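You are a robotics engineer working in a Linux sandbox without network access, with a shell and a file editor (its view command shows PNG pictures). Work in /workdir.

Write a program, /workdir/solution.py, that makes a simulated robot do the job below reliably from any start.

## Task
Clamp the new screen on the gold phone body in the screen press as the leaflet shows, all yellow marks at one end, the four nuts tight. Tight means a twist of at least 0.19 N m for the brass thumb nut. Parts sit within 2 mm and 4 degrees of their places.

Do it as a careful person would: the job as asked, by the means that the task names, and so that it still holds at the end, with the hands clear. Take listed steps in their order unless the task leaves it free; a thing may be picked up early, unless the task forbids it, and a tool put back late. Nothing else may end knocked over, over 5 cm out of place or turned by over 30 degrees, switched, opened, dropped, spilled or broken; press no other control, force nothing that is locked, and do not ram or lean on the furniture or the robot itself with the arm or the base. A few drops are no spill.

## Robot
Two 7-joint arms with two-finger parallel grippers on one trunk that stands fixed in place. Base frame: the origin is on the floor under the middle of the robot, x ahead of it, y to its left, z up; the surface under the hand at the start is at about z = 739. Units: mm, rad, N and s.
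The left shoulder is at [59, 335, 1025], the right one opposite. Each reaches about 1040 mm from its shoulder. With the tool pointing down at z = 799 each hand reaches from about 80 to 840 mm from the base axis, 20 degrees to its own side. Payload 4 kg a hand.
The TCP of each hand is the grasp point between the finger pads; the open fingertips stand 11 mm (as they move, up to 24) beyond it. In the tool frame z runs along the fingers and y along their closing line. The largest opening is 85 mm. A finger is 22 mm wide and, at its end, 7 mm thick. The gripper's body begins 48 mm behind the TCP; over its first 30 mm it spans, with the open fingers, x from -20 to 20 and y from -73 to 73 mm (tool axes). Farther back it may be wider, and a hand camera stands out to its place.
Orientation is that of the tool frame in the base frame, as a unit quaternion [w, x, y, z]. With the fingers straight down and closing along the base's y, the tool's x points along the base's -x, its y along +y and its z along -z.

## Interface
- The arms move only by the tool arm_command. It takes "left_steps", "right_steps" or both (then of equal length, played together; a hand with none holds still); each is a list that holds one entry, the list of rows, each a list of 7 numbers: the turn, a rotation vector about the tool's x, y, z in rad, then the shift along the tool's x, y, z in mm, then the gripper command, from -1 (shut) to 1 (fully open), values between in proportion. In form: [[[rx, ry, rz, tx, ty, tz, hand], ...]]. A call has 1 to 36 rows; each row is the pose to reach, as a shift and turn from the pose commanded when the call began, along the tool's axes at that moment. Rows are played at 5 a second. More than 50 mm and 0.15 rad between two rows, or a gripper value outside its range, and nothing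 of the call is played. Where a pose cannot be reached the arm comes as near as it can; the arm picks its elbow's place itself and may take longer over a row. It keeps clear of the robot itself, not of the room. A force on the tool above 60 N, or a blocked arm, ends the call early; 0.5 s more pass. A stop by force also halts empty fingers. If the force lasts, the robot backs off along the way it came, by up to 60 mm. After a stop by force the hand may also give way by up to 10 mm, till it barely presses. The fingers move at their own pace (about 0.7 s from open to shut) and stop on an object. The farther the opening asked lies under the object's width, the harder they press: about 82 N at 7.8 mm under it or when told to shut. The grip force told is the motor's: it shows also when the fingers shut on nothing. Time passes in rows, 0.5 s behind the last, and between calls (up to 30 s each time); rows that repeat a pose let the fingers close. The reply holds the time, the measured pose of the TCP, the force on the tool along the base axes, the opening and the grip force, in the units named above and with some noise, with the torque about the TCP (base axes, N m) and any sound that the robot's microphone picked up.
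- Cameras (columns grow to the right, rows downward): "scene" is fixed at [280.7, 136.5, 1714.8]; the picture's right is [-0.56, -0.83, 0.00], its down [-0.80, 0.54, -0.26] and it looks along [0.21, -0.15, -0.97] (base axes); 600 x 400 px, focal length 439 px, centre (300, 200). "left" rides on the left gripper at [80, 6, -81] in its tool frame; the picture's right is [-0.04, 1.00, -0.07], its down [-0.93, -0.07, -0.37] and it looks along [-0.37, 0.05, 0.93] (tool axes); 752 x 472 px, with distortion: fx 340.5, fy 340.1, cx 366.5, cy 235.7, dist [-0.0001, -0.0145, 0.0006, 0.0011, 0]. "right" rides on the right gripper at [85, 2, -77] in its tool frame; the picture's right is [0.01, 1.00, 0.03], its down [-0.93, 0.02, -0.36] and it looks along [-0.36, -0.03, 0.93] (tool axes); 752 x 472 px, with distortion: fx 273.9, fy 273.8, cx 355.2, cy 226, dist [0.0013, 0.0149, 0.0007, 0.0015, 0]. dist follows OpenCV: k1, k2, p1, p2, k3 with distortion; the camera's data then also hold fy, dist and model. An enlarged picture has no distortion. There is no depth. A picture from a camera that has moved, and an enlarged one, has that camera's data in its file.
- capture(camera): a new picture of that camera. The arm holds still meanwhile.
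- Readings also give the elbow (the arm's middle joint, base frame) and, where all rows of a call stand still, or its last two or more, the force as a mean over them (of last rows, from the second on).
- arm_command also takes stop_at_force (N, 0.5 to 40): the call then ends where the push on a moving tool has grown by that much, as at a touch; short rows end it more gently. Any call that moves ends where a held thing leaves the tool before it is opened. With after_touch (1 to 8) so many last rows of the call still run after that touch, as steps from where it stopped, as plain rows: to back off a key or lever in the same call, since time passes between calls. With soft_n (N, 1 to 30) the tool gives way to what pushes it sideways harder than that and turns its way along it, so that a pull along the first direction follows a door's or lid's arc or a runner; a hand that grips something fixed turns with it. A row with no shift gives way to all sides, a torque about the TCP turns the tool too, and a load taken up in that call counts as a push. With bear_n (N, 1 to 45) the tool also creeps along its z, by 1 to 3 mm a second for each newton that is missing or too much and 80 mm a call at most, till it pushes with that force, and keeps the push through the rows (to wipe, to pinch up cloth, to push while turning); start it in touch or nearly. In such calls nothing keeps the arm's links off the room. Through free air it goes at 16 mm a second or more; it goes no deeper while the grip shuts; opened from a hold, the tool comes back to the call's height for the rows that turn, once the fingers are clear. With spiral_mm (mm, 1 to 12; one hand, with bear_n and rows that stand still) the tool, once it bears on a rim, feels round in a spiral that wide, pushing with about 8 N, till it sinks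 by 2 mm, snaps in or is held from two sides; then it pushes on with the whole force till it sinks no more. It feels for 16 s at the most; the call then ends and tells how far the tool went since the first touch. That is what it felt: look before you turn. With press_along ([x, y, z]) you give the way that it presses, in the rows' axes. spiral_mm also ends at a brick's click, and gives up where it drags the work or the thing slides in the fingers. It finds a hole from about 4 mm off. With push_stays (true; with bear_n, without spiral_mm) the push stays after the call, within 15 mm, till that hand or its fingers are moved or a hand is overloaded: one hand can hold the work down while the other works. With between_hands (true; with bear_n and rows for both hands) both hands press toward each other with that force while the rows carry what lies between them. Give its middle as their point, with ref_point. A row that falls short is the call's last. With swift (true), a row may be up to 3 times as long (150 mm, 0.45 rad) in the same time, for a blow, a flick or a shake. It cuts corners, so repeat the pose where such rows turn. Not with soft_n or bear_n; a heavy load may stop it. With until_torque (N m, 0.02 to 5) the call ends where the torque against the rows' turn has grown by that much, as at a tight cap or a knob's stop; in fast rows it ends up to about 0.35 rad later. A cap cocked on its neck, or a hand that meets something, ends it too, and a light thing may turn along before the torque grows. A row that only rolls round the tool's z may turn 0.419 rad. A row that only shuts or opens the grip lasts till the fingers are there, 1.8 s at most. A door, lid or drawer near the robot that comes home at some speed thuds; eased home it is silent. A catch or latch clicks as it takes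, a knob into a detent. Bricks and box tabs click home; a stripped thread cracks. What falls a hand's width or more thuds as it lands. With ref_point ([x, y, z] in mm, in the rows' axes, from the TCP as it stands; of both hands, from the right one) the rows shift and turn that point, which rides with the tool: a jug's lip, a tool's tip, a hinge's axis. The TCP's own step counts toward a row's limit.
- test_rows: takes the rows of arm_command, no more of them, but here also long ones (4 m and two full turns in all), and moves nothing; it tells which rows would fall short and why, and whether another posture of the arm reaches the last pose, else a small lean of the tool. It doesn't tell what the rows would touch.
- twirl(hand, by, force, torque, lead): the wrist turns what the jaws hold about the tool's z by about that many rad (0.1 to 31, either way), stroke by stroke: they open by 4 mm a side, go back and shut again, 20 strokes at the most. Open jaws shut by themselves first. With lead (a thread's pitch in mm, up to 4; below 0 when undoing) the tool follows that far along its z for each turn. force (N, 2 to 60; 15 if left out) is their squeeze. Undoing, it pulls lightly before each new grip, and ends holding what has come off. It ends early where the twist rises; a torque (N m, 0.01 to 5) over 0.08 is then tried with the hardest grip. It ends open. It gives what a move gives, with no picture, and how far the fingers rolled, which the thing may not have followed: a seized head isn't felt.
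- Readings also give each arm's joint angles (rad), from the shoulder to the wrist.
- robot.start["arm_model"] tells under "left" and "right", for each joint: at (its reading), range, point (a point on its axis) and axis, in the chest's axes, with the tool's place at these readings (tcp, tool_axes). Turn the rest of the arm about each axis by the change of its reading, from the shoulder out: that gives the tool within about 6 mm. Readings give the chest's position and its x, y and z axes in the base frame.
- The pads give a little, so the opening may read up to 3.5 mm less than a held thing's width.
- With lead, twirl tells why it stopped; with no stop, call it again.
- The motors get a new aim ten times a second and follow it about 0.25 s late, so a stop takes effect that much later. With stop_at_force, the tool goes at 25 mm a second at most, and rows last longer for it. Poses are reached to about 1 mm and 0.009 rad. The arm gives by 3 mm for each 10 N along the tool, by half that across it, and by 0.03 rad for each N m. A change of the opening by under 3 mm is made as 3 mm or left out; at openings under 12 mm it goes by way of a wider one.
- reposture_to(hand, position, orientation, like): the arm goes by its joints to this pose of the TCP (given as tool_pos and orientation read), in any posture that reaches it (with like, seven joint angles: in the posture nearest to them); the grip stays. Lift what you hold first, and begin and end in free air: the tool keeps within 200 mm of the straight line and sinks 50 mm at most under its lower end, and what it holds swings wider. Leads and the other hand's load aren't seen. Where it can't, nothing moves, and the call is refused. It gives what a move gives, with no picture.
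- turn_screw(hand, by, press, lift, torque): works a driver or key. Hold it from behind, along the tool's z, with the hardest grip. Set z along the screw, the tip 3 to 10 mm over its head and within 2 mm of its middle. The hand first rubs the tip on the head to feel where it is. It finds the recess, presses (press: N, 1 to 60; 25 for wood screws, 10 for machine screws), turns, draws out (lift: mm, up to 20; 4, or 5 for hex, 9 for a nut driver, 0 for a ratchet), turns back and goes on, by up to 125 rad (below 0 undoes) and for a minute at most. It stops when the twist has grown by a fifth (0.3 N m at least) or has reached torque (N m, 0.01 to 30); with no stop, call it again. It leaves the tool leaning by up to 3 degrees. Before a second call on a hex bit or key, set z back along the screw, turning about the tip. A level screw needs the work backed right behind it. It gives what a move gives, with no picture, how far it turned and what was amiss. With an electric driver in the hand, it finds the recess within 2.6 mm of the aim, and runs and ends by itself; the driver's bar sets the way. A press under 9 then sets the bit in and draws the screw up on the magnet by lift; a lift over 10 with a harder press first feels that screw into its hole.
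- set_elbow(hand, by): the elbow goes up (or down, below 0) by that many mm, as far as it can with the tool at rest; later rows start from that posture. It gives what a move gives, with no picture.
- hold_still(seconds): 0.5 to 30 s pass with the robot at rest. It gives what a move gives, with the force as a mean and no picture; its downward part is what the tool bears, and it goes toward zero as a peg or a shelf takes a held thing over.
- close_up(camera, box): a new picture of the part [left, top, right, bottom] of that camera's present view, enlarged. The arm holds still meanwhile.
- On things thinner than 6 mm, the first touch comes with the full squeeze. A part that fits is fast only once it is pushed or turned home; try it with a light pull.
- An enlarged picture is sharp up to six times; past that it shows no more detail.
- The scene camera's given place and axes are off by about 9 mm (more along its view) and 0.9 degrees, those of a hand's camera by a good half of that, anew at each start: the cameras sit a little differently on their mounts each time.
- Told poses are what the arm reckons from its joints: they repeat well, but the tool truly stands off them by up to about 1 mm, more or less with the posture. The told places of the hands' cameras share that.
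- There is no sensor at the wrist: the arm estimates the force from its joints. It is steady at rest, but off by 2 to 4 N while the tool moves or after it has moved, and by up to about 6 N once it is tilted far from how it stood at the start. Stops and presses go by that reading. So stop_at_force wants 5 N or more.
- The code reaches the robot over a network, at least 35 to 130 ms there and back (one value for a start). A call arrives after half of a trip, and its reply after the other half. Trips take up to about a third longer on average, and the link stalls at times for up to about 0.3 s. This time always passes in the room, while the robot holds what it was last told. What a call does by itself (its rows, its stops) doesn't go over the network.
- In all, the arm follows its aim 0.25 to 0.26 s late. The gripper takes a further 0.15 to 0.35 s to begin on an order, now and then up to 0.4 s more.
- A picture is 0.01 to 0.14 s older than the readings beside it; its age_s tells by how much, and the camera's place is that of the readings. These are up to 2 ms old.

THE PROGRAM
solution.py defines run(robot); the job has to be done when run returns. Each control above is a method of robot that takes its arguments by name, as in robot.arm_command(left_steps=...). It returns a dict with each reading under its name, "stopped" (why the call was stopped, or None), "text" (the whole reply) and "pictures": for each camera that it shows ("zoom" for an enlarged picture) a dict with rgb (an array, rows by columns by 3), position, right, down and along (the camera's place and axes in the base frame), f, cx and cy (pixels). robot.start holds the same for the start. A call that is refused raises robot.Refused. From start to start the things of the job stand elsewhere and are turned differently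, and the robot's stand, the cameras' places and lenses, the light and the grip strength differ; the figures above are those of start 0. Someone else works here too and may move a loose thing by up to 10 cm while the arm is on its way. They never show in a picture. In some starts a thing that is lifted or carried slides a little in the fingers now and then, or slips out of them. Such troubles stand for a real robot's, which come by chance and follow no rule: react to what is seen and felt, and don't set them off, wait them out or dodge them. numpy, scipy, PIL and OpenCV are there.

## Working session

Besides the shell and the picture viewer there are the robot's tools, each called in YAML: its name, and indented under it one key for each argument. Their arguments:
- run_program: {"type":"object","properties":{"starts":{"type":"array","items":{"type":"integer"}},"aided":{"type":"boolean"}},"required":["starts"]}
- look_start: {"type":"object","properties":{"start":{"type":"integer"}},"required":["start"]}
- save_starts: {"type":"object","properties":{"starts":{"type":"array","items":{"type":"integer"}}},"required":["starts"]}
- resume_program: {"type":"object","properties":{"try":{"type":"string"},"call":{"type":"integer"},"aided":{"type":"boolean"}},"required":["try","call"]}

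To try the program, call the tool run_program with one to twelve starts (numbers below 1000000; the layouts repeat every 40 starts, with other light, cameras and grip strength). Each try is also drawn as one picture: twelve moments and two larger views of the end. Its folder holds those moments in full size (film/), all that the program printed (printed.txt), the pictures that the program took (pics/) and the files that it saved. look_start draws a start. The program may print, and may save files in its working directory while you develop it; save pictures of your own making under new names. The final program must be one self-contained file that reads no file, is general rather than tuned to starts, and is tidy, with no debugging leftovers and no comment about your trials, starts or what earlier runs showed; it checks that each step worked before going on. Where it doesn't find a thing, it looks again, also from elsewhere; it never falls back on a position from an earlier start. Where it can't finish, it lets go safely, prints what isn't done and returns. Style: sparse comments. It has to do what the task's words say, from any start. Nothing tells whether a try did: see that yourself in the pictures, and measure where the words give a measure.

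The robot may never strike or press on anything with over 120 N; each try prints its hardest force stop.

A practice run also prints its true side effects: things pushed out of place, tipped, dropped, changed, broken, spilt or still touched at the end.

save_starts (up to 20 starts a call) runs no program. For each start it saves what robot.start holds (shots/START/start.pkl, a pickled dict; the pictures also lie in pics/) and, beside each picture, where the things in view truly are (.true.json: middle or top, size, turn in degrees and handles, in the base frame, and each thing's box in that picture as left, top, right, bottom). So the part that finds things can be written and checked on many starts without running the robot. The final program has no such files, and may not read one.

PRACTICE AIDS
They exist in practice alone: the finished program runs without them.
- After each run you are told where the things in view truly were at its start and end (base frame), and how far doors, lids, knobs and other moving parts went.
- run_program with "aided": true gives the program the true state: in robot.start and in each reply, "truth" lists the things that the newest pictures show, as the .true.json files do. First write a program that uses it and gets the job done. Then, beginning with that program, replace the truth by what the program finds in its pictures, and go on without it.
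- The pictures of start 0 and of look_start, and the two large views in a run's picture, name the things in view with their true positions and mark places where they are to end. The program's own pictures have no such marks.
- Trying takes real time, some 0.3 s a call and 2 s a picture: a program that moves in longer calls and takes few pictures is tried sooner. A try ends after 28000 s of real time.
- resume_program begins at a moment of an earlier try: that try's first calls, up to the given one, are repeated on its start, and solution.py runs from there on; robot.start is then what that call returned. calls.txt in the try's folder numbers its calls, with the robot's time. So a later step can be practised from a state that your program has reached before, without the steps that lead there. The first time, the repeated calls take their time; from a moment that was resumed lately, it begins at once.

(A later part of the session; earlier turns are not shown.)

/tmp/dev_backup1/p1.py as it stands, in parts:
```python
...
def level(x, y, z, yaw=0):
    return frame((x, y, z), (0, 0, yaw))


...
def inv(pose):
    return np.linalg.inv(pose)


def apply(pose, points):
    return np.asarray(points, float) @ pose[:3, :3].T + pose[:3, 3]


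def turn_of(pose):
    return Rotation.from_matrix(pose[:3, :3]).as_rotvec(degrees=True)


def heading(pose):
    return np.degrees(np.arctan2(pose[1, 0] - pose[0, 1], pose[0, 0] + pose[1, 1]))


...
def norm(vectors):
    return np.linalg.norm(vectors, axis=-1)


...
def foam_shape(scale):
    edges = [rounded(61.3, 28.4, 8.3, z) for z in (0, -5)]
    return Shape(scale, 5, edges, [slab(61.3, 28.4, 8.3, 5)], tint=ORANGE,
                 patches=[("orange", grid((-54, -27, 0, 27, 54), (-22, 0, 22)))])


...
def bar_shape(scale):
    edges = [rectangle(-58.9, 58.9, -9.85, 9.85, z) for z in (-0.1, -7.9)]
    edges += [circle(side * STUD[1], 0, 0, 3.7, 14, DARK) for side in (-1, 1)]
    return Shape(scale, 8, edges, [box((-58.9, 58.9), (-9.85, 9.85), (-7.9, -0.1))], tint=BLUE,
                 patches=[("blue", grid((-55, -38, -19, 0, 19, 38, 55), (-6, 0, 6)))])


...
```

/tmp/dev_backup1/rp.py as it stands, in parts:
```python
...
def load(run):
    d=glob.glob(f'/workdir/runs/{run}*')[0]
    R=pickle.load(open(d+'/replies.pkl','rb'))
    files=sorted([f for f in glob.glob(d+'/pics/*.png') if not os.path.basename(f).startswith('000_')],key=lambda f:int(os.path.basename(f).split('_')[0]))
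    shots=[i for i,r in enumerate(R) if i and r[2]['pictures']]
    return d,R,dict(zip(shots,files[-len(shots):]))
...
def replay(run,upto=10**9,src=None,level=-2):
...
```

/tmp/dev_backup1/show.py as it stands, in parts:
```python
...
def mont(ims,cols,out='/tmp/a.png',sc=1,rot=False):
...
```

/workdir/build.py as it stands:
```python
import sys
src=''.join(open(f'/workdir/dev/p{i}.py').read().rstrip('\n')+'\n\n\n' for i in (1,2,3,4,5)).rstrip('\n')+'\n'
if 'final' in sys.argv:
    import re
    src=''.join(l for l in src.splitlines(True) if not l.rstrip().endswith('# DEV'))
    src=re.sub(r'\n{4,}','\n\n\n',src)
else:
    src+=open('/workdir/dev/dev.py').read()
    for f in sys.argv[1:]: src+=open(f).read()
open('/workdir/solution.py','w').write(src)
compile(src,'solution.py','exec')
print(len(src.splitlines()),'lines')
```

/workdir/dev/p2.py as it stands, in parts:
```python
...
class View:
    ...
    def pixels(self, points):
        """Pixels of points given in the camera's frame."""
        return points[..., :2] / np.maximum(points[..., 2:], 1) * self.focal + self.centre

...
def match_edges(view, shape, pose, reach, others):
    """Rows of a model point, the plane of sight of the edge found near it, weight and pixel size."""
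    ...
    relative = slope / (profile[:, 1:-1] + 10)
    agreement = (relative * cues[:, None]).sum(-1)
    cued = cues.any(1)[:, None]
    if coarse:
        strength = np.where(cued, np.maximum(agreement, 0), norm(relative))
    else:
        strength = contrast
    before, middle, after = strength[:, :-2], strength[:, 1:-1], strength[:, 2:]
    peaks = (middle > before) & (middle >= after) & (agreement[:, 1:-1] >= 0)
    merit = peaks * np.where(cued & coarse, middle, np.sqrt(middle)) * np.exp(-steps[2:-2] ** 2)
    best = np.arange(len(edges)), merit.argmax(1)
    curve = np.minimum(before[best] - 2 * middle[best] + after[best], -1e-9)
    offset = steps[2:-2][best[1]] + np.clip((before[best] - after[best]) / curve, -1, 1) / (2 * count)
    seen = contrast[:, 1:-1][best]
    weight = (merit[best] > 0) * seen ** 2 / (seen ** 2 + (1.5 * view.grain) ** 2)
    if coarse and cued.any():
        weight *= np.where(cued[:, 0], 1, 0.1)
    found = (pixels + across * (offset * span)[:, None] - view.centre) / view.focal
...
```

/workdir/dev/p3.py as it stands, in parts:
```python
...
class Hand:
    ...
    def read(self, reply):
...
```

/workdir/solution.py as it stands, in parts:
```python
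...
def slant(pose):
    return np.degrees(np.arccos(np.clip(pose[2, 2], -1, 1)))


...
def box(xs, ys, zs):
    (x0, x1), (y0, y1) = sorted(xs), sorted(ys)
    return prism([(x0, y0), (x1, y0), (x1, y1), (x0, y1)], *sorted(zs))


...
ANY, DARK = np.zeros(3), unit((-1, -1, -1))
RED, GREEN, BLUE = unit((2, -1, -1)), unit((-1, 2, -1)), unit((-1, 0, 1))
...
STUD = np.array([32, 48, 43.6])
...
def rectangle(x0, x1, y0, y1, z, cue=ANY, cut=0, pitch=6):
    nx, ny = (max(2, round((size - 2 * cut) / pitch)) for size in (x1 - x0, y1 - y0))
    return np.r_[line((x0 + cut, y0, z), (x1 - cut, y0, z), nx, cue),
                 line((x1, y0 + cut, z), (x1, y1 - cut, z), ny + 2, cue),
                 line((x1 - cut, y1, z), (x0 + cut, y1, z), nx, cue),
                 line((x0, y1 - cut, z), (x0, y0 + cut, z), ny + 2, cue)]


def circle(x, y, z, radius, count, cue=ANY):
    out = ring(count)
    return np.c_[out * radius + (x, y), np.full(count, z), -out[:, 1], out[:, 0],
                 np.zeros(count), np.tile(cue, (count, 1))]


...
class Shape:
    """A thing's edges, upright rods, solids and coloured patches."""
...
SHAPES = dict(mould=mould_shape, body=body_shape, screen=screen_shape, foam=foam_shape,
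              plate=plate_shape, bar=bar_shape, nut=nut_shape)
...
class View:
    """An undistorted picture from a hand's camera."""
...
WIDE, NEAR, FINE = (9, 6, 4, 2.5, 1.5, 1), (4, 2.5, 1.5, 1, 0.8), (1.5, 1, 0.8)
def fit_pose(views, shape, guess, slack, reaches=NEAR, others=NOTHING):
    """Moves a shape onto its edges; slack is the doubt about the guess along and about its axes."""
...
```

```bash
cd /workdir && cat dev/p5.py
```

```text
# ---------------------------------------------------------------- planning

# Ways to hold a part: x, y and yaw of the pinch, width, depth of the fingertips, cost.
SHIFTS = (0, -7, 7, -20, 20, -35, 35)
PINCHES = dict(
    mould=[*((x, 0, 0, 13.9, 12, abs(x) / 15) for x in (0, -11, 11)),
           *((0, y, 90, 75.8, 12, 2) for y in (2, 8, 16)),
           *((x, y, 90, 8.3, 12, 4) for x in (-33.75, 33.75) for y in (20, 23, 26))],
    body=[(x, 0, 0, 58, 7, abs(x) / 7) for x in SHIFTS],
    screen=[(x, 0, 0, 58, depth, abs(x) / 7 + 2 * (4 - depth)) for x in SHIFTS for depth in (4, 2.6)],
    foam=[(x, 0, 0, 56.8, 5.5, abs(x) / 5) for x in SHIFTS],
    plate=[(x, 0, 0, 56.8, 7, abs(x) / 7) for x in SHIFTS],
    bar=[(x, 0, 0, 20, 7, abs(x) / 10) for x in SHIFTS],
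    nut=[(0, 0, yaw, 25, 11.5, 0) for yaw in range(0, 180, 30)])
TILTS = (0, -7, 7, -14, 14, -21, 21, -28, 28)
LEANS = (0, -2.5, 2.5, -5, 5, -8, 8)
Grasp = namedtuple("Grasp", "pinch pose width opening")
Leg = namedtuple("Leg", "hand part grasp place")


def pinch_pose(pinch, scale, flip=0, tilt=0, lean=0):
    """The tool in the part's frame; it tilts about the closing line and leans across it."""
    x, y, yaw, width, depth, _ = pinch
    sines = np.abs(np.sin(np.radians((tilt, lean))))
    tips = scale * np.array([x, y, -depth - width / 2 * sines[1]]) + (0, 0, PAD * sines[0])
    return (level(*tips, yaw + flip) @ frame(turn=(lean, 0, 0)) @ pointing_down(0, tilt)
            @ frame((0, 0, -fingertip(width * scale))))


def grasps(part, scale):
    """Pairs of cost and grasp, the cheapest first."""
    def cost(pinch, flip, tilt, lean, spare):
        tilting = abs(tilt) / 7 * (1.5 if tilt > 0 else 1) * (2 if part.shape.height < 6 else 1)
        leaning = abs(lean) * (2 if part.kind in ("mould", "foam", "nut") else 0.8)
        return pinch[5] + 2 * part.failures[pinch] + tilting + leaning + (11 - spare) * 0.4

    for *way, spare in sorted(itertools.product(PINCHES[part.kind], (0, 180), TILTS, LEANS, (11, 6)),
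                              key=lambda way: cost(*way)):
        pinch, width = way[0], way[0][3] * scale
        if width + spare < WIDEST + 2:
            yield cost(*way, spare), Grasp(pinch, pinch_pose(pinch, scale, *way[1:]), width,
                                           min(int(width + spare), WIDEST))


def crowding(obstacles, pose, opening):
    points = apply(pose, hand_points(opening))
    near = obstacles[beyond_faces(obstacles, points[::8]).max(1).min(1) < 30]
    gap = clearance(near, points) if len(near) else 30
    return max(0, 4 - gap) if gap > 0.7 else np.inf


def strain_at(bench, hand, pose):
    if hand.sign * (pose[1, 3] - bench.press[1, 3]) < -150 or not hand.reaches(pose):
        return np.inf
    return max(hand.strain(pose), hand.strain(bench.lifted(pose, 5)))


def plan_leg(bench, parts, places):
    """The easiest way to take one of the parts to one of the places of the press frame."""
    least, best = np.inf, None
    for part, hand in itertools.product(parts, bench.hands):
        before, after = bench.obstacles(), bench.obstacles([part])
        for cost, grasp in grasps(part, bench.scale):
            if cost >= least:
                break
            start = part.pose @ grasp.pose
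            roll = hand.posture(start)[2]
            cost += 0.7 * hand.parked + strain_at(bench, hand, start) + abs(roll - hand.roll) / 300
            if cost < least:
                cost += crowding(before, start, grasp.opening)
            for place in places if cost < least else ():
                end = bench.press @ place @ grasp.pose
                effort = (cost + strain_at(bench, hand, end) + norm((end - start)[:2, 3]) / 100
                          + abs(hand.posture(end)[2] - roll) / 150)
                if effort < least:
                    effort += crowding(after, end, int(grasp.width + 7))
                if effort < least and all(map(hand.reaches, hand.route(bench.lifted(start), bench.lifted(end)))):
                    least, best = effort, Leg(hand, part, grasp, place)
    log(1, "plan", parts[0].kind, "%.1f" % least, *([best.hand.side, "tilt %.0f lean %.0f" % tuple(np.degrees(np.arcsin(best.grasp.pose[2, :2]))), "w %.0f/%d" % best.grasp[2:4], best.grasp.pose[:3, 3], "rolls", [int(best.hand.posture(p @ best.grasp.pose)[2]) for p in (best.part.pose, bench.press @ best.place)]] if best else []))  # DEV
    return least, best


ARC_STEP = 7.5


def turning_arc(hand, axis, grasp_pose):
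    """The longest row of reachable tool poses that turns a nut clockwise."""
    poses = [axis @ level(0, 0, 0, -yaw) @ grasp_pose for yaw in np.arange(0, 720, ARC_STEP)]
    arcs = [list(arc) for easy, arc in itertools.groupby(poses, hand.reaches) if easy]
    return max(arcs, key=len, default=[])


def nearest_index(arc, pose):
    return int(np.argmin([norm(turn_of(inv(pose) @ each)) for each in arc]))


# --------------------------------------------------------------------- job

BUNCHED = 22
NUT_TRAVEL = 4.7
TIGHT = 0.3
NUDGES = ((0, 0), (0, 0), (0.8, 0), (-0.8, 0), (0, 0.8), (0, -0.8))


class Lost(Retry):
    """A part is not where it was thought to be."""


class Job:
    def __init__(self, robot):
        self.robot = robot
        self.bench = Bench(robot)

    def work(self):
        bench = self.bench
        bench.find_press()
        for hand in bench.hands[::-1]:
            bench.calibrate(hand)
            bench.search(-190 * hand.sign, 20, (4,))
        bench.survey()
        for seat in SEATS:
            self.fill(seat)

    def seat_places(self, seat):
        return [level(*self.bench.scale * np.array(seat[1:4]), seat.yaw + turn)
                for turn in range(0, 360, PERIOD[seat.kind])]

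    def choose(self, seat):
        """The next leg, and whether it ends in the seat or only at a better place for a new grasp."""
        bench = self.bench
        if not bench.loose(seat.kind):
            bench.survey()
        parts = bench.loose(seat.kind)
        if not parts:
            raise GiveUp(f"no {seat.kind} was found")
        parts = list(filter(bench.on_press, parts)) or parts
        effort, leg = plan_leg(bench, parts, self.seat_places(seat))
        if effort > 16 + 10 * sum(part.detours for part in parts) or leg is None:
            detour, first = plan_leg(bench, parts, bench.free_places(parts[0].shape))
            if detour + 6 < effort:
                first.part.detours += 1
                return first, False
        if leg is None:
            raise GiveUp(f"the {seat.kind} cannot be reached")
        return leg, True

    def fill(self, seat):
        for _ in range(9):
            leg, direct = self.choose(seat)
            try:
                self.pick(leg)
                if not direct:
                    self.set_down(leg.hand, leg.place, 4, 3)
                    self.release(leg.hand)
                    continue
                if seat.kind == "nut":
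                    self.screw_on(leg.hand, leg.place)
                    leg = leg._replace(place=raised(leg.place, -NUT_TRAVEL * self.bench.scale))
                else:
                    self.set_down(leg.hand, leg.place, seat.entry * self.bench.scale)
                    self.release(leg.hand)
                self.check_seat(leg)
                leg.part.seat = seat
                return
            except (Retry, self.robot.Refused) as trouble:
                print(f"Trying the {seat.kind} again: {trouble}")
                log(0, "RETRY", seat.kind, trouble)  # DEV
                self.free(leg.hand)
                if isinstance(trouble, Lost):
                    self.bench.forget(leg.part)
        raise GiveUp(f"the {seat.kind} could not be fitted")

    def locate(self, hand, part, reaches=NEAR):
        """Measures a part that lies under the hand."""
        bench = self.bench
        points = part.surroundings(14)
        view = hand.look(np.r_[points, bench.landmarks()] if bench.on_press(part) else points)
        others = bench.solids([part])
        guesses = [part.pose @ frame((x, 0, 0)) for x in (0, -6, 6)]
        pose, support = best_fit(view, part.shape, guesses, (5, 5, 1.5, 2, 2, 5), others, reaches)
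        share = colour_share(view, part.shape, pose, others)
        log(1, "locate", part.kind, bench.where(pose), "%.2f c%.2f" % (support, share), (inv(part.pose) @ pose)[:3, 3], turn_of(inv(part.pose) @ pose), truth(Part(part.kind, part.shape, pose)))  # DEV
        if support < 0.55 or share < 0.3:
            raise Lost("it is not where it was")
        part.pose = pose
        return view

    def check_seat(self, leg):
        view = self.locate(leg.hand, leg.part, FINE)
        error = inv(self.bench.press_in(view) @ leg.place) @ leg.part.pose
        log(0, "placed", leg.part.kind, "off", error[:3, 3], turn_of(error))  # DEV
        if leg.part.kind == "nut" and _S.get("quick"):  # DEV
            return  # DEV
        askew = leg.part.kind != "nut" and max(abs(heading(error)), slant(error)) > 3
        if askew or norm(error[:2, 3]) > 1.8 or abs(error[2, 3]) > 2.5:
            raise Retry("it does not sit in its place")

    def pick(self, leg):
        bench, (hand, part, grasp, _) = self.bench, leg
        expected = part.pose @ grasp.pose
        hand.grip = grasp.opening
        bench.travel(hand, bench.lifted(expected))
        self.locate(hand, part)
        goal = part.pose @ grasp.pose
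        if norm((goal - expected)[:3, 3]) > 6 or norm(turn_of(inv(expected) @ goal)) > 6:
            raise Retry("it lies differently")
        part.failures[grasp.pinch] += 1
        short = goal @ frame((0, 0, -12))
        if hand.feel([raised(short, 25), short, goal], 5, 9) and hand.pose[2, 3] > goal[2, 3] + 1.5:
            raise Retry("the fingers met something")
        if part.kind == "foam":
            self.bunch_up(leg)
        else:
            hand.set_grip(grasp.width - (5.5 if part.kind == "nut" else 4.5))
            log(1, "gripped", part.kind, "%.1f" % grasp.width, hand.opening, hand.force, hand.pose[:3, 3] - goal[:3, 3])  # DEV
            if abs(hand.opening - grasp.width) > 2.5:
                hand.set_grip(grasp.opening)
                raise Retry("the fingers did not get hold")
            hand.hold = inv(grasp.pose)
        hand.part, hand.grasp = part, grasp
        if hand.feel([hand.aim @ frame((0, 0, -15))], 5, 20):
            self.check_hold(hand)
            self.release(hand)
            raise Retry("it is stuck")
        part.failures[grasp.pinch] -= 1

    def bunch_up(self, leg):
        """The foam is too limp for a pinch, so the fingertips skim its bed and gather it."""
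        bench, (hand, part, grasp, _) = self.bench, leg
        narrow, grazing = BUNCHED * bench.scale, 50 * bench.scale
        if bench.on_press(part):
            hand.follow([raised(hand.aim, 0.5 + fingertip(grazing) - fingertip(grasp.width))])
        else:
            hand.feel([raised(hand.aim, -20)], 1.5, 6)
            hand.follow([raised(hand.aim, fingertip(grazing) - fingertip(grasp.opening))])
        for _ in range(4):
            hand.set_grip(grazing)
            if not hand.pinches():
                break
            hand.set_grip(grasp.opening)
            hand.follow([raised(hand.aim, 1.2)])
        else:
            raise Retry("something hard lies between the fingers")
        for opening in np.linspace(grazing, narrow, 3)[1:]:
            hand.set_grip(opening)
        log(1, "bunched", hand.opening, hand.force, truth(part))  # DEV
        hand.hold = inv(grasp.pose @ frame((0, 0, fingertip(grasp.width) - fingertip(narrow) - 2)))

    def check_hold(self, hand):
        hand.part.pose = hand.pose @ hand.hold
        if hand.part.kind != "foam" and not hand.pinches():
            hand.part = None
            raise Lost("it slipped out of the fingers")

    def carry(self, hand, pose):
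        """Takes the held part over the pose, clear of everything."""
        droop = 25 * (hand.part.kind == "foam")
        try:
            for goal in (hand.aim, pose @ inv(hand.hold)):
                hand.move(self.bench.lifted(goal, droop))
        finally:
            self.check_hold(hand)

    def sight(self, hand, landmarks=()):
        """Measures how the part lies in the fingers."""
        self.check_hold(hand)
        part = hand.part
        view = hand.look([*part.surroundings(12), *landmarks])
        others = self.bench.solids([part])
        if part.kind == "foam":
            share = colour_share(view, part.shape, part.pose, others)
            log(1, "sight foam c%.2f" % share, truth(part))  # DEV
            if share < 0.3:
                hand.part = None
                raise Lost("it slipped out of the fingers")
            return view
        closing = np.abs(hand.hold[1, :3]) > 0.7
        slack = np.r_[np.where(closing, 0.5, 2), np.where(closing, 5, 2)]
        guesses = [hand.pose @ frame((x, 0, 0), (0, turn, 0)) @ hand.hold
                   for x, turn in itertools.product((0, -6, 6), (0, -8, 8))]
        pose, support = best_fit(view, part.shape, guesses, slack, others)
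        log(1, "sight", part.kind, "%.2f c%.2f" % (support, colour_share(view, part.shape, pose, others)), (inv(part.pose) @ pose)[:3, 3], turn_of(inv(part.pose) @ pose), truth(Part(part.kind, part.shape, pose)))  # DEV
        if support < 0.5:
            raise Retry("it lies askew in the fingers")
        part.pose, hand.hold = pose, hand.mount @ inv(view.told) @ pose
        return view

    def set_down(self, hand, place, entry, allowance=1.7):
        """Lowers the held part until it rests at the place, and returns its pose there."""
        bench = self.bench
        self.carry(hand, hand.press @ place)
        target = bench.press_in(self.sight(hand, bench.landmarks())) @ place
        overrun = 0 if hand.part.kind == "foam" else 3
        for x, y in NUDGES:
            hand.feel([raised(target @ inv(hand.hold), entry + 4)], 5, 10)
            self.sight(hand)
            goal = target @ frame((x, y, 0)) @ inv(hand.hold)
            hand.feel([raised(goal, entry + 2), raised(goal, -overrun)], 2, 8)
            for _ in range(3):
                self.check_hold(hand)
                height = hand.pose[2, 3] - goal[2, 3]
                log(1, "down", hand.part.kind, hand.pose[:3, 3] - goal[:3, 3], hand.force)  # DEV
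                if height < allowance:
                    hand.part.pose = target
                    return target
                hand.feel([raised(hand.aim, -height - overrun)], 1.5, 7)
        raise Retry("it does not go in")

    def release(self, hand):
        if hand.part.kind == "foam":
            for opening in np.linspace(hand.grip, hand.grasp.width, 4)[1:]:
                hand.set_grip(opening)
        hand.set_grip(hand.grasp.width + 7)
        hand.part = None
        self.withdraw(hand)

    def withdraw(self, hand):
        if self.bench.lifted(hand.aim)[2, 3] > hand.aim[2, 3] + 4:
            back = hand.aim @ frame((0, 0, -10))
            hand.follow([back, *hand.route(back, self.bench.lifted(back))])

    def free(self, hand):
        """Lays down what the hand still holds, and lifts it clear."""
        bench = self.bench
        if hand.part:
            def effort(place):
                pose = bench.press @ place @ inv(hand.hold)
                return (strain_at(bench, hand, pose) + abs(hand.posture(pose)[2] - hand.roll) / 90
                        + norm((pose - hand.pose)[:3, 3]) / 100)

            for place in sorted(bench.free_places(hand.part.shape), key=effort)[:9:4]:
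                try:
                    self.carry(hand, bench.press @ place)
                    hand.feel([raised(bench.press @ place @ inv(hand.hold), -6)], 4, 6)
                    self.check_hold(hand)
                    self.release(hand)
                except (Retry, self.robot.Refused) as trouble:
                    print(f"While laying a part down: {trouble}")
                if not hand.part:
                    break
            else:
                raise GiveUp(f"the {hand.part.kind} cannot be laid down")
        self.withdraw(hand)

    def screw_on(self, hand, place):
        bench, nut = self.bench, hand.part
        arc = turning_arc(hand, hand.press @ place, inv(hand.hold))
        start = arc[max(0, min(nearest_index(arc, hand.aim), len(arc) - 26))]
        axis = self.set_down(hand, inv(hand.press) @ start @ hand.hold, 3 * bench.scale)
        arc = turning_arc(hand, axis, inv(axis) @ raised(hand.aim, -1.5))
        at = nearest_index(arc, hand.aim)
        hand.follow([*hand.route(hand.aim, arc[at]), *arc[at + 1:at + 26]], until_torque=TIGHT)
        self.check_hold(hand)
        hand.part, nut.pose = None, axis
        hand.set_grip(hand.grasp.width + 8)
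        arcs = [turning_arc(hand, axis, pinch_pose(PINCHES["nut"][0], bench.scale, 0, tilt))
                for tilt in (0, -12, -20, -27)]
        arc = max(arcs, key=lambda arc: len(arc) + (slant(arc[0]) / 4 if arc else 0))
        log(1, "arc", len(arc) * ARC_STEP, 180 - slant(arc[0]))  # DEV
        self.run_down(hand, arc, axis, nut)
        nut.pose = raised(axis, -NUT_TRAVEL * bench.scale)
        if _S.get("quick"):  # DEV
            nut.pose = raised(axis, -1)  # DEV
        self.withdraw(hand)

    def run_down(self, hand, arc, axis, nut):
        """Turns the nut stroke by stroke until it is tight."""
        width, travel = hand.grasp.width, NUT_TRAVEL * self.bench.scale
        stride = 3 if slant(inv(axis) @ arc[0]) > 179 else 1
        at, turned = nearest_index(arc, hand.aim), 120
        hand.move(arc[at])
        for _ in range(40):
            if _S.get("quick") and _:  # DEV
                return  # DEV
            stroke = [raised(pose, -min(turned / 360, travel)) for pose in arc]
            hand.follow(stroke[:at + 1:stride][::-1])
            hand.set_grip(width - 7)
            if not hand.pinches():
                hand.set_grip(width + 8)
                raise Lost("it came off the stud")
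            resisted = hand.follow(stroke[stride::stride], until_torque=TIGHT)
            at = nearest_index(arc, hand.aim)
            turned += at * ARC_STEP
            log(1, "stroke", at * ARC_STEP, turned, (resisted or "")[:60], hand.opening, hand.force, hand.torque, truth(nut))  # DEV
            twists = self.pull_up(hand, axis) if resisted and at < len(arc) - 4 else []
            hand.set_grip(width + 8)
            if twists:  # DEV
                log(0, "twist", turned, np.array(twists), hand.torque[2], truth(nut))  # DEV
            if twists and np.mean(twists[-2:]) - hand.torque[2] > TIGHT:
                return
            if turned > 3000:
                break
            at = nearest_index(arc, hand.aim)
            if resisted:
                hand.move(stroke[at])
        raise Retry("it does not get tight")

    def pull_up(self, hand, axis):
        """Turns on in small steps with the hardest grip, and returns the twists felt."""
        hand.set_grip(0)
        twists = []
        while len(twists) < 5 and (len(twists) < 2 or np.mean(twists[-2:]) < TIGHT + 0.15):
            hand.follow([axis @ level(0, 0, 0, -yaw) @ inv(axis) @ hand.aim for yaw in (3, 6)])
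            twists.append(hand.torque[2])
        return twists


def run(robot):
    job = Job(robot)
    try:
        job.work()
    except (GiveUp, Retry, robot.Refused) as reason:
        filled = [part.seat for part in job.bench.parts]
        print(f"Not done, as {reason}. Still to fit:", ", ".join(seat.kind for seat in SEATS if seat not in filled))
    for hand in job.bench.hands:
        try:
            job.free(hand)
            job.bench.park(hand)
        except (GiveUp, Retry, robot.Refused) as reason:
            print(f"The {hand.side} hand is not clear, as {reason}.")
```

```bash
cd /workdir && cat dev/dev.py && cat dev/quick.py && cat dev/lg.sh && cat dev/ov.py && cat dev/rp.py && cat dev/mkresume.py && cat dev/t2.py && cat dev/show.py
```

```text
import pickle as _pickle, time as _time, traceback as _tb
np.set_printoptions(precision=2, suppress=True, linewidth=200)
_S = dict(time=0, call=0, truth=[], lines=[], replies=[], quiet=False)
_NAMES = dict(plate='black pressure plate', bar='blue clamp bar', nut='brass thumb nut', body='gold phone body', mould='green mould end', screen='new white screen', foam='orange foam pad')


def log(level_, *words):
    text = "%4d %6.1f " % (_S["call"], _S["time"]) + " ".join("%.2f" % w if isinstance(w, float) else str(w) for w in words)
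    _S["lines"].append("%d|%s" % (level_, text))
    if level_ <= _S.get("level", -1):
        print(text)


def extra(d):
    return [l[:150] for l in d['text'].split('\n') if l and not l.startswith(('left_', 'right_', 'chest', 'time')) and 'allow a turn' not in l] or ""


def truth(part):
    ts = [t for t in _S["truth"] if t["name"] == _NAMES[part.kind]]
    if not ts:
        return ""
    mid = apply(part.pose, (0, 8.6 * part.shape.height / 19.9, -0.4 * part.shape.height) if part.kind == "mould" else (0, 0, -part.shape.height / 2))
    t = min(ts, key=lambda t: norm(t["centre"] - mid))
    return "T%s yaw %s/%.0f tilt %s" % (np.round(mid - t["centre"], 1), t["yaw"], heading(part.pose), t.get("tilt"))


class _Recorder:
    def __init__(self, robot):
        self._r, self.start, self.Refused = robot, robot.start, robot.Refused
        self._keep("start", {}, robot.start)

    def _keep(self, name, k, d):
        _S["time"] = d.get("time", _S["time"])
        if d.get("truth"):
            _S["truth"] = d["truth"]
        d = dict(d)
        d["pictures"] = {c: {a: b for a, b in p.items() if a != "rgb"} for c, p in d.get("pictures", {}).items()}
        _S["replies"].append((name, k, d))

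    def __getattr__(self, name):
        def call(**k):
            _S["call"] += 1
            d = getattr(self._r, name)(**k)
            self._keep(name, k, d)
            return d
        return call


_run = run


def run(robot):
    t0, c0 = _time.time(), _time.process_time()
    try:
        _run(_Recorder(robot))
    except Exception:
        log(-1, _tb.format_exc()[-900:])
    log(-1, "end: real %.0f cpu %.0f retries %d" % (_time.time() - t0, _time.process_time() - c0, sum("RETRY" in l for l in _S["lines"])))
    open("log.txt", "w").write("\n".join(_S["lines"]) + "\n")
    _pickle.dump(_S["replies"], open("replies.pkl", "wb"))
_S["quick"]=True
#!/bin/bash
# lg.sh run pattern
grep -hE "$2" /workdir/runs/$1*/log.txt | sed -E 's/^[0-9-]+\| *//; s/ +/ /g; s/\[ /[/g; s/ \]/]/g' | cut -c1-${3:-190}
# ov.py run cols call... : overlays of the part fits at these calls
import sys;sys.path.insert(0,'/workdir/dev')
from rp import *
from show import mont
cs=[int(a) for a in sys.argv[3:]]
G,job,fits=replay(sys.argv[1],max(cs))
ims=[]
for c in cs:
    fs=[f for f in fits if f['call']==c and len(f['shape'].rods)<4]
    f=fs[0];r=max(fs,key=lambda f:f['out'].support)
    if r['out'].support>f['out'].support+0.08: f=r
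    ims.append(overlay(G,f['views'][0],f['shape'],f['out'].pose,f['rest'][1] if len(f['rest'])>1 else None))
n=int(sys.argv[2]);mont(ims,n,'/tmp/m.png',sc=min(1,2/n))
import pickle,glob,os,numpy as np
from PIL import Image
def load(run):
    d=glob.glob(f'/workdir/runs/{run}*')[0]
    R=pickle.load(open(d+'/replies.pkl','rb'))
    files=sorted([f for f in glob.glob(d+'/pics/*.png') if not os.path.basename(f).startswith('000_')],key=lambda f:int(os.path.basename(f).split('_')[0]))
    shots=[i for i,r in enumerate(R) if i and r[2]['pictures']]
    return d,R,dict(zip(shots,files[-len(shots):]))
def picture(run,call):
    d,R,F=load(run);p=dict(list(R[call][2]['pictures'].values())[0]);p['rgb']=np.array(Image.open(F[call]).convert('RGB'));return p
if __name__=='__main__':
    import sys
    sys.path.insert(0,'/workdir/dev')
    from show import mont
    d,R,F=load(sys.argv[1]);cs=[int(a) for a in sys.argv[3:]]
    mont([np.array(Image.open(F[c]).convert('RGB')) for c in cs],int(sys.argv[2]),'/tmp/m.png',sc=min(1,2/int(sys.argv[2])))

class Done(BaseException): pass
class Replay:
    class Refused(Exception): pass
    def __init__(s,run,upto=10**9):
        s.d,s.R,s.F=load(run);s.i=0;s.upto=min(upto,len(s.R)-1)
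        s.start=s.R[0][2]
        for c,p in s.start['pictures'].items(): p['rgb']=np.array(Image.open(f'{s.d}/pics/000_{c}.png').convert('RGB'))
    def __getattr__(s,name):
        def call(**k):
            s.i+=1
            if s.i>s.upto: raise Done
            n,_,d=s.R[s.i]
            if n!=name: print('replay diverges at',s.i,n,name);raise Done
            for p in d['pictures'].values(): p['rgb']=np.array(Image.open(s.F[s.i]).convert('RGB'))
            return d
        return call
def replay(run,upto=10**9,src=None,level=-2):
    r=Replay(run,upto);G={'__name__':'sol'}
    exec(open(src or r.d+'/solution.py').read(),G);G['_S']['level']=level
    fits=[];f0=G['fit_pose']
    def fp(views,shape,guess,slack,*a,**k):
        o=f0(views,shape,guess,slack,*a,**k);fits.append(dict(call=r.i,views=views,shape=shape,guess=guess,slack=slack,rest=a,out=o,truth=G['_S']['truth']));return o
    G['fit_pose']=fp
    job=G['Job'](G['_Recorder'](r))
    try: job.work()
    except Done: pass
    except G['GiveUp'] as e: print('giveup',e)
    G['fit_pose']=f0
    return G,job,fits
def overlay(G,view,shape,pose,others=None,up=1,crop=False):
    import cv2
    im=cv2.resize(np.clip(view.rgb*1.2,0,255).astype(np.uint8),None,fx=up,fy=up)
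    M=G['inv'](view.pose)@pose;e=shape.seen_from(G['inv'](M)[:3,3])
    hid=G['blocked'](np.r_[view.fingers,G['NOTHING'] if others is None else others],G['apply'](pose,e[:,:3]),view.pose[:3,3],-0.4)
    px=(view.pixels(G['apply'](M,e[~hid,:3]))+.5)*up-.5
    for p in px: cv2.circle(im,tuple(int(v) for v in np.round(p*8)),10,(255,0,255),-1,cv2.LINE_AA,3)
    if crop and len(px):
        a=np.maximum(px.min(0)-30,0).astype(int);b=(px.max(0)+30).astype(int);im=im[a[1]:b[1],a[0]:b[0]]
    return im
# mkresume.py run call exp.py : solution.py = current parts + the bench's state at that call + experiment(job)
import sys,base64,subprocess;sys.path.insert(0,'/workdir/dev')
from rp import *
G,job,fits=replay(sys.argv[1],int(sys.argv[2]));b=job.bench
L=lambda a:None if a is None else np.array(a).tolist()
st=dict(scale=float(b.scale),press=L(b.press),parts=[(p.kind,L(p.pose),None if p.seat is None else G['SEATS'].index(p.seat)) for p in b.parts],
  hands=[dict({k:L(getattr(h,k)) for k in('aim','grip','mount','camera_fix','press','hold','parked')},part=b.parts.index(h.part) if h.part in b.parts else None) for h in b.hands])
open('/tmp/state.py','w').write('''
_STATE=%r
def _run(robot):
    robot.start["pictures"]={c:robot.capture(camera=c)["pictures"][c] for c in("left","right")}
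    robot.start["arm_model"]={c:dict(point=[0,(58.5,335*k,0)]) for c,k in(("left",1),("right",-1))}
    job=Job(robot);b=job.bench;b.resize(_STATE["scale"]);b.press=np.array(_STATE["press"])
    for k,p,s in _STATE["parts"]:
        b.parts.append(Part(k,b.shapes[k],np.array(p)));b.parts[-1].seat=None if s is None else SEATS[s]
    for h,s in zip(b.hands,_STATE["hands"]):
        for k,v in s.items(): setattr(h,k,np.array(v) if isinstance(v,list) else v)
        h.part=None if s["part"] is None else b.parts[s["part"]]
    experiment(job)
'''%st)
subprocess.run(['python','/workdir/build.py','/tmp/state.py',*sys.argv[3:]])
# planner on the true layouts
import sys,json,pickle,time
sys.path.insert(0,'/workdir')
from solution import *
import solution as S
nm={v:k for k,v in S._NAMES.items()}
class R: pass
for s in map(int,sys.argv[1:] or range(20)):
    r=R();r.start=pickle.load(open(f'/workdir/shots/{s}/start.pkl','rb'))
    T={(t['name'],tuple(t['centre'])):t for c in('scene','left','right') for t in json.load(open(f'/workdir/shots/{s}/pics/000_{c}.true.json'))['things']}.values()
    job=Job(r);b=job.bench;t0=time.time();b.find_press();t1=time.time()
    P=[t for t in T if t['name']=='screen press']
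    if P:
        P=P[0];sc=P['size'][0]/184;PP=level(*P['centre'][:2],P['foot_top_z'][0]+13*sc,P['yaw'])
        e=(b.press-PP)[:3,3].round();b.press=PP;b.resize(sc)
    print(s,b.press[:3,3].round(),'sc %.2f'%b.scale,e,'%.1fs'%(t1-t0),end=' | ')
    for h in b.hands:
        print(sum(b.viewpoint(h,apply(b.press,(0,0,10)),*st) is not None for st in ((300, 40, -15), (175, 45, 12), (175, 110, -12), (175, 175, -38), (185, 240, -5),(250, 300, -30))),
          sum(b.viewpoint(h,apply(b.press,(-h.sign*x,20,0)),310,ro,-10) is not None for x in(145,235) for ro in (45,310)),end=' ')
    for t in T:
        k=nm.get(t['name'])
        if not k: continue
        sh=b.shapes[k];p=level(*t['centre'],t['yaw']+(90 if k=='bar' else 0))
        if k=='mould': p=level(*t['centre'],t['yaw']+MY)@frame((0,-8.6*b.scale,7.9*b.scale)) if (MY:=-90) else 0
        else: p=raised(p,sh.height/2)
        b.parts.append(Part(k,sh,p))
    for seat in SEATS:
        parts=[p for p in b.parts if p.kind==seat.kind and not p.seat]
        if not parts: print('?',end=' ');continue
        t0=time.time();e,leg=plan_leg(b,parts,job.seat_places(seat))
        o=''
        if e>16:
            d,f=plan_leg(b,parts,b.free_places(parts[0].shape));o='R%.0f'%d
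            leg=leg or f
        if leg is None: print(seat.kind,'NONE',end=' ');continue
        if seat.kind=='nut': o+='a%d'%(7.5*max(len(turning_arc(leg.hand,b.press@job.seat_places(seat)[0],pinch_pose(PINCHES['nut'][0],b.scale,0,t))) for t in(0,-12,-20,-27)))
        print('%s%s:%.0f/t%.0f,%.0f%s%s'%(seat.kind[:2],leg.hand.side[0].upper(),e,*np.degrees(np.arcsin(leg.grasp.pose[2,:2]))+.01,'w%.0f'%leg.grasp.width if seat.kind=='mould' else '',o),end=' ')
        leg.part.seat=seat;leg.part.pose=b.press@job.seat_places(seat)[0]
    print('%.1fs'%(time.time()-t1))
import numpy as np,cv2,pickle
def mont(ims,cols,out='/tmp/a.png',sc=1,rot=False):
    ims=[np.ascontiguousarray(i[::-1,::-1]) if rot else i for i in ims]
    if sc!=1: ims=[cv2.resize(i,None,fx=sc,fy=sc,interpolation=cv2.INTER_AREA if sc<1 else cv2.INTER_CUBIC) for i in ims]
    h=max(i.shape[0] for i in ims);w=max(i.shape[1] for i in ims)
    m=np.zeros((h*((len(ims)+cols-1)//cols),w*cols,3),np.uint8)
    for k,i in enumerate(ims):
        if i.ndim==2: i=np.dstack([i]*3)
        m[(k//cols)*h:(k//cols)*h+i.shape[0],(k%cols)*w:(k%cols)*w+i.shape[1]]=i
    cv2.imwrite(out,m[...,::-1])
```

```bash
cd /workdir && nproc && free -g && ls runs/014_start2 && ls runs/014_start2/pics | head -20 && ls shots | tr '\n' ' '
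```

```text
2
               total        used        free      shared  buff/cache   available
Mem:               3           0           3           0           0           3
Swap:              0           0           0
calls.txt
film
film.png
log.txt
pics
printed.txt
replies.pkl
solution.py
000_left.json
000_left.png
000_right.json
000_right.png
000_scene.json
000_scene.png
004_zoom.json
004_zoom.png
006_zoom.json
006_zoom.png
009_right.json
009_right.png
011_right.json
011_right.png
014_zoom.json
014_zoom.png
016_right.json
016_right.png
019_right.json
019_right.png
0 1 10 11 12 13 14 15 16 17 18 19 2 3 4 5 6 7 8 9 
```

```bash
cd /workdir && cat > dev/ds.py <<'EOF'
# ds.py run... : caches the part fits of these runs (views, guesses, obstacles) for offline tuning
import sys;sys.path.insert(0,'/workdir/dev')
from rp import *
os.makedirs('/tmp/ds',exist_ok=True)
for run in sys.argv[1:]:
    G,job,fits=replay(run)
    d,R,F=load(run)
    kinds={len(s.edges):k for k,s in job.bench.shapes.items()}
    out=[]
    for c in sorted({f['call'] for f in fits}):
        fs=[f for f in fits if f['call']==c and len(f['shape'].rods)<4 and len(f['views'])==1 and len(f['rest'])>1]
        if not fs: continue
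        f=fs[0];r=max(fs,key=lambda f:f['out'].support)
        if r['out'].support<=f['out'].support+0.08: r=f
        kind=[k for k,s in job.bench.shapes.items() if len(s.edges)==len(f['shape'].edges) and abs(s.height/f['shape'].height-1)<.03][0]
        v=f['views'][0]
        out.append(dict(call=c,kind=kind,file=F[c],pic={k:w for k,w in list(R[c][2]['pictures'].values())[0].items() if k!='rgb'},fix=v.hand.camera_fix,white=getattr(v.hand,'white',None),fingers=v.fingers,
                        guess=f['guess'],slack=np.array(f['slack']),reaches=f['rest'][0],others=f['rest'][1],pose=r['out'].pose,support=r['out'].support,truth=f['truth'],scale=job.bench.scale,press=v.hand.press))
    pickle.dump(out,open(f'/tmp/ds/{run}.pkl','wb'));print(run,len(out))
EOF
for r in 013_start3 014_start1 014_start19 014_start2 014_start17; do ls -d runs/$r; done; sed -i "s#d=glob.glob(f'/workdir/runs/{run}\*')\[0\]#d=sorted(glob.glob(f'/workdir/runs/{run}*'))[0]#" dev/rp.py; time python dev/ds.py 013_start3 014_start1 014_start19 014_start2 014_start17 2>&1 | grep -v Trying
```

```text
runs/013_start3
runs/014_start1
runs/014_start19
runs/014_start2
runs/014_start17
013_start3 50
014_start1 52
014_start19 61
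the left hand was stopped: out of reach
the left hand was stopped: out of reach
the left hand was stopped: out of reach
the left hand was stopped: out of reach
giveup no bar was found
014_start2 33
giveup the screen could not be fitted
014_start17 21
real	1m21.608s
user	1m23.288s
sys	0m1.260s
```

```bash
cd /workdir && cat > dev/dsl.py <<'EOF'
import sys,glob,pickle,os,types
sys.path.insert(0,'/workdir');sys.path.insert(0,'/workdir/dev')
import numpy as np
from PIL import Image
import solution as S
from solution import *
def items(kind=None):
    for f in sorted(glob.glob('/tmp/ds/*.pkl')):
        for d in pickle.load(open(f,'rb')):
            if kind and d['kind']!=kind: continue
            h=types.SimpleNamespace(camera_fix=d['fix'],white=d['white'],solids=lambda d=d:d['fingers'])
            d['view']=View(dict(d['pic'],rgb=np.array(Image.open(d['file']).convert('RGB'))),h);d['run']=os.path.basename(f)[:-4]
            d['mode']='sight' if d['slack'][0]<4 else 'seat' if d['reaches'][0]<2 else 'locate'
            yield d
def table(D,make):
    o={}
    for d in D:
        fit=fit_pose([d['view']],make(d['scale']),d['pose'],d['slack'],FINE,d['others']);d['fit']=fit
        o.setdefault(d['mode'],[]).append((fit.support,slant(fit.pose)))
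    return ' '.join('%s n%d sup %.2f/%.2f sl %.1f'%(m,len(v),*np.percentile(np.array(v)[:,0],(15,50)),np.median(np.array(v)[:,1])) for m,v in sorted(o.items()))
EOF
cat > /tmp/a.py <<'EOF'
import sys;sys.path.insert(0,'/workdir/dev')
from dsl import *
for k in SHAPES: print(k,table(list(items(k)),SHAPES[k]))
D=list(items('bar'))
def mk(wt,wb,zt,zb,r,lt,lb):
    def f(scale):
        edges = [rectangle(-lt, lt, -wt, wt, zt),rectangle(-lb, lb, -wb, wb, zb)]
        edges += [circle(side * STUD[1], 0, 0, r, 14, DARK) for side in (-1, 1)]
        return Shape(scale, 8, edges, [box((-lt, lt), (-wt, wt), (zb, zt))], tint=BLUE)
    return f
for a in [(9.85,9.85,-.1,-7.9,3.7,58.9,58.9),(9.65,9.85,0,-7.9,3.7,58.7,58.9),(9.65,10,0,-7.65,3.7,58.7,59),(9.65,10,0,-7.65,3.9,58.7,59),(10,10,-.35,-7.65,3.9,59,59),(9.65,9.65,0,-8,3.9,58.65,58.65),(9.8,9.8,0,-8,3.9,58.8,58.8),(9.8,9.8,0,-8,4.1,58.8,58.8),(9.5,9.8,0,-8,3.9,58.5,58.8),(10,10,0,-8,3.9,59,59)]:
    print(a,table(D,mk(*a)))
EOF
python /tmp/a.py
```

```text
mould locate n13 sup 0.97/0.99 sl 0.2 seat n8 sup 0.95/0.98 sl 0.3 sight n22 sup 0.91/0.94 sl 0.5
body locate n6 sup 0.92/0.94 sl 0.2 seat n4 sup 0.90/0.92 sl 0.2 sight n10 sup 0.88/0.89 sl 0.3
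screen locate n16 sup 0.63/0.68 sl 0.3 seat n3 sup 0.94/0.95 sl 0.3 sight n15 sup 0.94/0.96 sl 0.5
foam locate n5 sup 0.63/0.77 sl 1.6 seat n3 sup 0.86/0.86 sl 1.5
plate locate n7 sup 0.92/0.96 sl 1.0 seat n3 sup 0.92/0.92 sl 0.4 sight n10 sup 0.86/0.89 sl 0.6
bar locate n14 sup 0.61/0.73 sl 1.7 seat n5 sup 0.82/0.90 sl 0.5 sight n21 sup 0.85/0.92 sl 0.6
nut locate n20 sup 0.90/0.95 sl 0.3 seat n8 sup 0.93/0.98 sl 0.3 sight n24 sup 0.85/0.90 sl 0.5
(9.85, 9.85, -0.1, -7.9, 3.7, 58.9, 58.9) locate n14 sup 0.61/0.73 sl 1.7 seat n5 sup 0.82/0.90 sl 0.5 sight n21 sup 0.85/0.92 sl 0.6
(9.65, 9.85, 0, -7.9, 3.7, 58.7, 58.9) locate n14 sup 0.66/0.76 sl 1.5 seat n5 sup 0.75/0.88 sl 1.9 sight n21 sup 0.86/0.90 sl 1.3
(9.65, 10, 0, -7.65, 3.7, 58.7, 59) locate n14 sup 0.63/0.77 sl 1.6 seat n5 sup 0.78/0.87 sl 1.7 sight n21 sup 0.84/0.91 sl 1.6
(9.65, 10, 0, -7.65, 3.9, 58.7, 59) locate n14 sup 0.65/0.76 sl 1.6 seat n5 sup 0.80/0.89 sl 1.7 sight n21 sup 0.83/0.86 sl 1.7
(10, 10, -0.35, -7.65, 3.9, 59, 59) locate n14 sup 0.57/0.69 sl 1.7 seat n5 sup 0.81/0.88 sl 0.4 sight n21 sup 0.83/0.87 sl 0.8
(9.65, 9.65, 0, -8, 3.9, 58.65, 58.65) locate n14 sup 0.65/0.74 sl 2.1 seat n5 sup 0.82/0.92 sl 1.1 sight n21 sup 0.87/0.92 sl 1.1
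(9.8, 9.8, 0, -8, 3.9, 58.8, 58.8) locate n14 sup 0.65/0.69 sl 1.8 seat n5 sup 0.83/0.92 sl 0.9 sight n21 sup 0.87/0.93 sl 0.8
(9.8, 9.8, 0, -8, 4.1, 58.8, 58.8) locate n14 sup 0.57/0.65 sl 2.2 seat n5 sup 0.83/0.86 sl 0.8 sight n21 sup 0.75/0.77 sl 0.8
(9.5, 9.8, 0, -8, 3.9, 58.5, 58.8) locate n14 sup 0.68/0.73 sl 1.9 seat n5 sup 0.78/0.83 sl 2.2 sight n21 sup 0.79/0.83 sl 2.1
(10, 10, 0, -8, 3.9, 59, 59) locate n14 sup 0.62/0.70 sl 1.7 seat n5 sup 0.81/0.86 sl 0.5 sight n21 sup 0.82/0.87 sl 0.9
```

```bash
cd /workdir && cat >> dev/dsl.py <<'EOF'
def marks(view,shape,pose,others,reach=0.8,crop=True):
    im=np.clip(view.rgb*1.3,0,255).astype(np.uint8).copy()
    r=match_edges(view,shape,pose,reach,others)
    local=r[:,3:7]@pose;miss=(local[:,:3]*r[:,:3]).sum(1)+local[:,3]
    px=view.pixels(apply(inv(view.pose)@pose,r[:,:3]))
    for p,m,w,s in zip(px,miss,r[:,7],r[:,8]):
        c=(255,0,0) if w<=.5 else (255,255,0) if abs(m)>=max(.45*reach,.8*s) else (0,255,0)
        cv2.circle(im,tuple(int(v) for v in np.round(p*8)),12,c,-1,cv2.LINE_AA,3)
    if crop and len(px):
        a=np.maximum(px.min(0)-25,0).astype(int);b=(px.max(0)+25).astype(int);im=im[a[1]:b[1],a[0]:b[0]]
    return im
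from show import mont
EOF
cat > /tmp/a.py <<'EOF'
import sys;sys.path.insert(0,'/workdir/dev')
from dsl import *
D=[d for d in items('bar') if d['mode']=='locate']
print([(d['run'],d['call'],round(d['support'],2)) for d in D])
mont([marks(d['view'],bar_shape(d['scale']),d['pose'],d['others']) for d in D[:12]],12,'/tmp/m.png')
EOF
python /tmp/a.py
```

```text
[('013_start3', 147, np.float64(0.76)), ('013_start3', 159, np.float64(0.96)), ('013_start3', 162, np.float64(0.66)), ('013_start3', 174, np.float64(0.88)), ('014_start1', 161, np.float64(0.8)), ('014_start1', 176, np.float64(0.57)), ('014_start19', 151, np.float64(0.99)), ('014_start19', 200, np.float64(0.96)), ('014_start19', 215, np.float64(0.71)), ('014_start2', 153, np.float64(0.77)), ('014_start2', 163, np.float64(0.65)), ('014_start2', 169, np.float64(0.7)), ('014_start2', 175, np.float64(0.28)), ('014_start2', 206, np.float64(0.9))]
```

View /tmp/m.png

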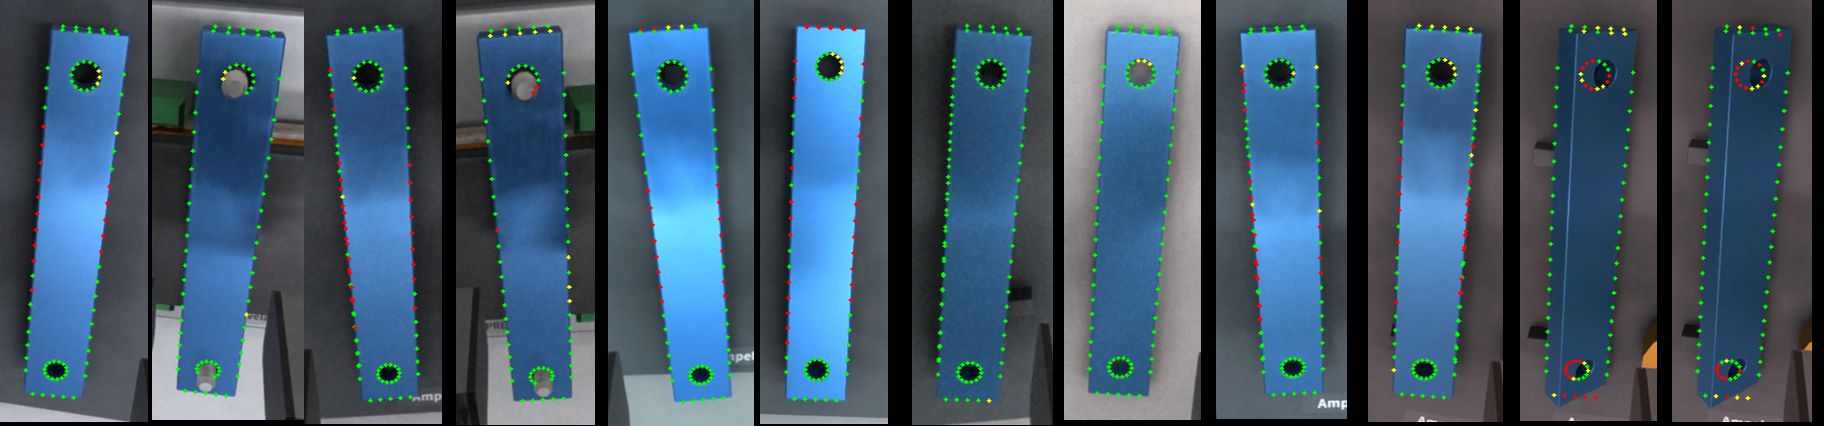

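```bash
cd /workdir && python - <<'EOF'
s=open('dev/p2.py').read()
s=s.replace("""    peaks = (middle > before) & (middle >= after) & (agreement[:, 1:-1] >= 0)
""","""    peaks = (middle > before) & (middle >= after) & (agreement >= -0.3 * norm(relative))[:, 1:-1]
""")
open('dev/p2.py','w').write(s)
EOF
python build.py; cat > /tmp/a.py <<'EOF'
import sys;sys.path.insert(0,'/workdir/dev')
from dsl import *
for k in SHAPES: print(k,table(list(items(k)),SHAPES[k]))
D=[d for d in items('foam')]
table(D,foam_shape)
print([(d['run'],d['call'],round(d['fit'].support,2)) for d in D])
mont([marks(d['view'],foam_shape(d['scale']),d['fit'].pose,d['others']) for d in D[:8]],4,'/tmp/m.png')
D=[d for d in items('bar') if d['mode']=='locate']
table(D,bar_shape)
print([(d['run'],d['call'],round(d['fit'].support,2),turn_of(level(0,0,0,-heading(d['fit'].pose))@d['fit'].pose).round(1)) for d in D])
EOF
python /tmp/a.py | sed 's/np.float64//g'
```

```text
1411 lines
mould locate n13 sup 0.98/1.00 sl 0.2 seat n8 sup 0.95/0.98 sl 0.3 sight n22 sup 0.90/0.95 sl 0.5
body locate n6 sup 0.95/0.96 sl 0.2 seat n4 sup 0.96/0.97 sl 0.2 sight n10 sup 0.92/0.97 sl 0.3
screen locate n16 sup 0.63/0.68 sl 0.3 seat n3 sup 0.94/0.95 sl 0.3 sight n15 sup 0.94/0.96 sl 0.5
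foam locate n5 sup 0.67/0.77 sl 2.2 seat n3 sup 0.93/0.94 sl 0.8
plate locate n7 sup 0.92/0.96 sl 1.0 seat n3 sup 0.92/0.92 sl 0.4 sight n10 sup 0.86/0.89 sl 0.6
bar locate n14 sup 0.66/0.92 sl 2.5 seat n5 sup 0.85/0.90 sl 0.4 sight n21 sup 0.88/0.92 sl 0.7
nut locate n20 sup 0.93/0.95 sl 0.3 seat n8 sup 0.94/0.98 sl 0.3 sight n24 sup 0.92/0.96 sl 0.5
[('013_start3', 97, (0.77)), ('013_start3', 115, (0.91)), ('014_start1', 126, (0.68)), ('014_start1', 145, (0.92)), ('014_start19', 115, (0.96)), ('014_start19', 134, (0.94)), ('014_start2', 118, (0.65)), ('014_start2', 137, (0.98))]
[('013_start3', 147, (0.92), array([ 0.1,  1.1, -0. ])), ('013_start3', 159, (0.96), array([-0.1, -0.2,  0. ])), ('013_start3', 162, (0.91), array([2.5, 1.6, 0. ])), ('013_start3', 174, (0.86), array([0.1, 0.4, 0. ])), ('014_start1', 161, (0.94), array([ 0.6,  1.9, -0. ])), ('014_start1', 176, (0.94), array([0.7, 0.9, 0. ])), ('014_start19', 151, (0.99), array([ 4.6, -0.1, -0. ])), ('014_start19', 200, (0.96), array([ 0.2, -1.6,  0. ])), ('014_start19', 215, (0.89), array([2.4, 1.7, 0. ])), ('014_start2', 153, (0.89), array([-0.1,  2.1,  0. ])), ('014_start2', 163, (0.64), array([ 2.9,  0.9, -0. ])), ('014_start2', 169, (0.66), array([3.8, 1.6, 0. ])), ('014_start2', 175, (0.43), array([ 3.3,  3. , -0. ])), ('014_start2', 206, (0.94), array([ 5. ,  1.1, -0. ]))]
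```

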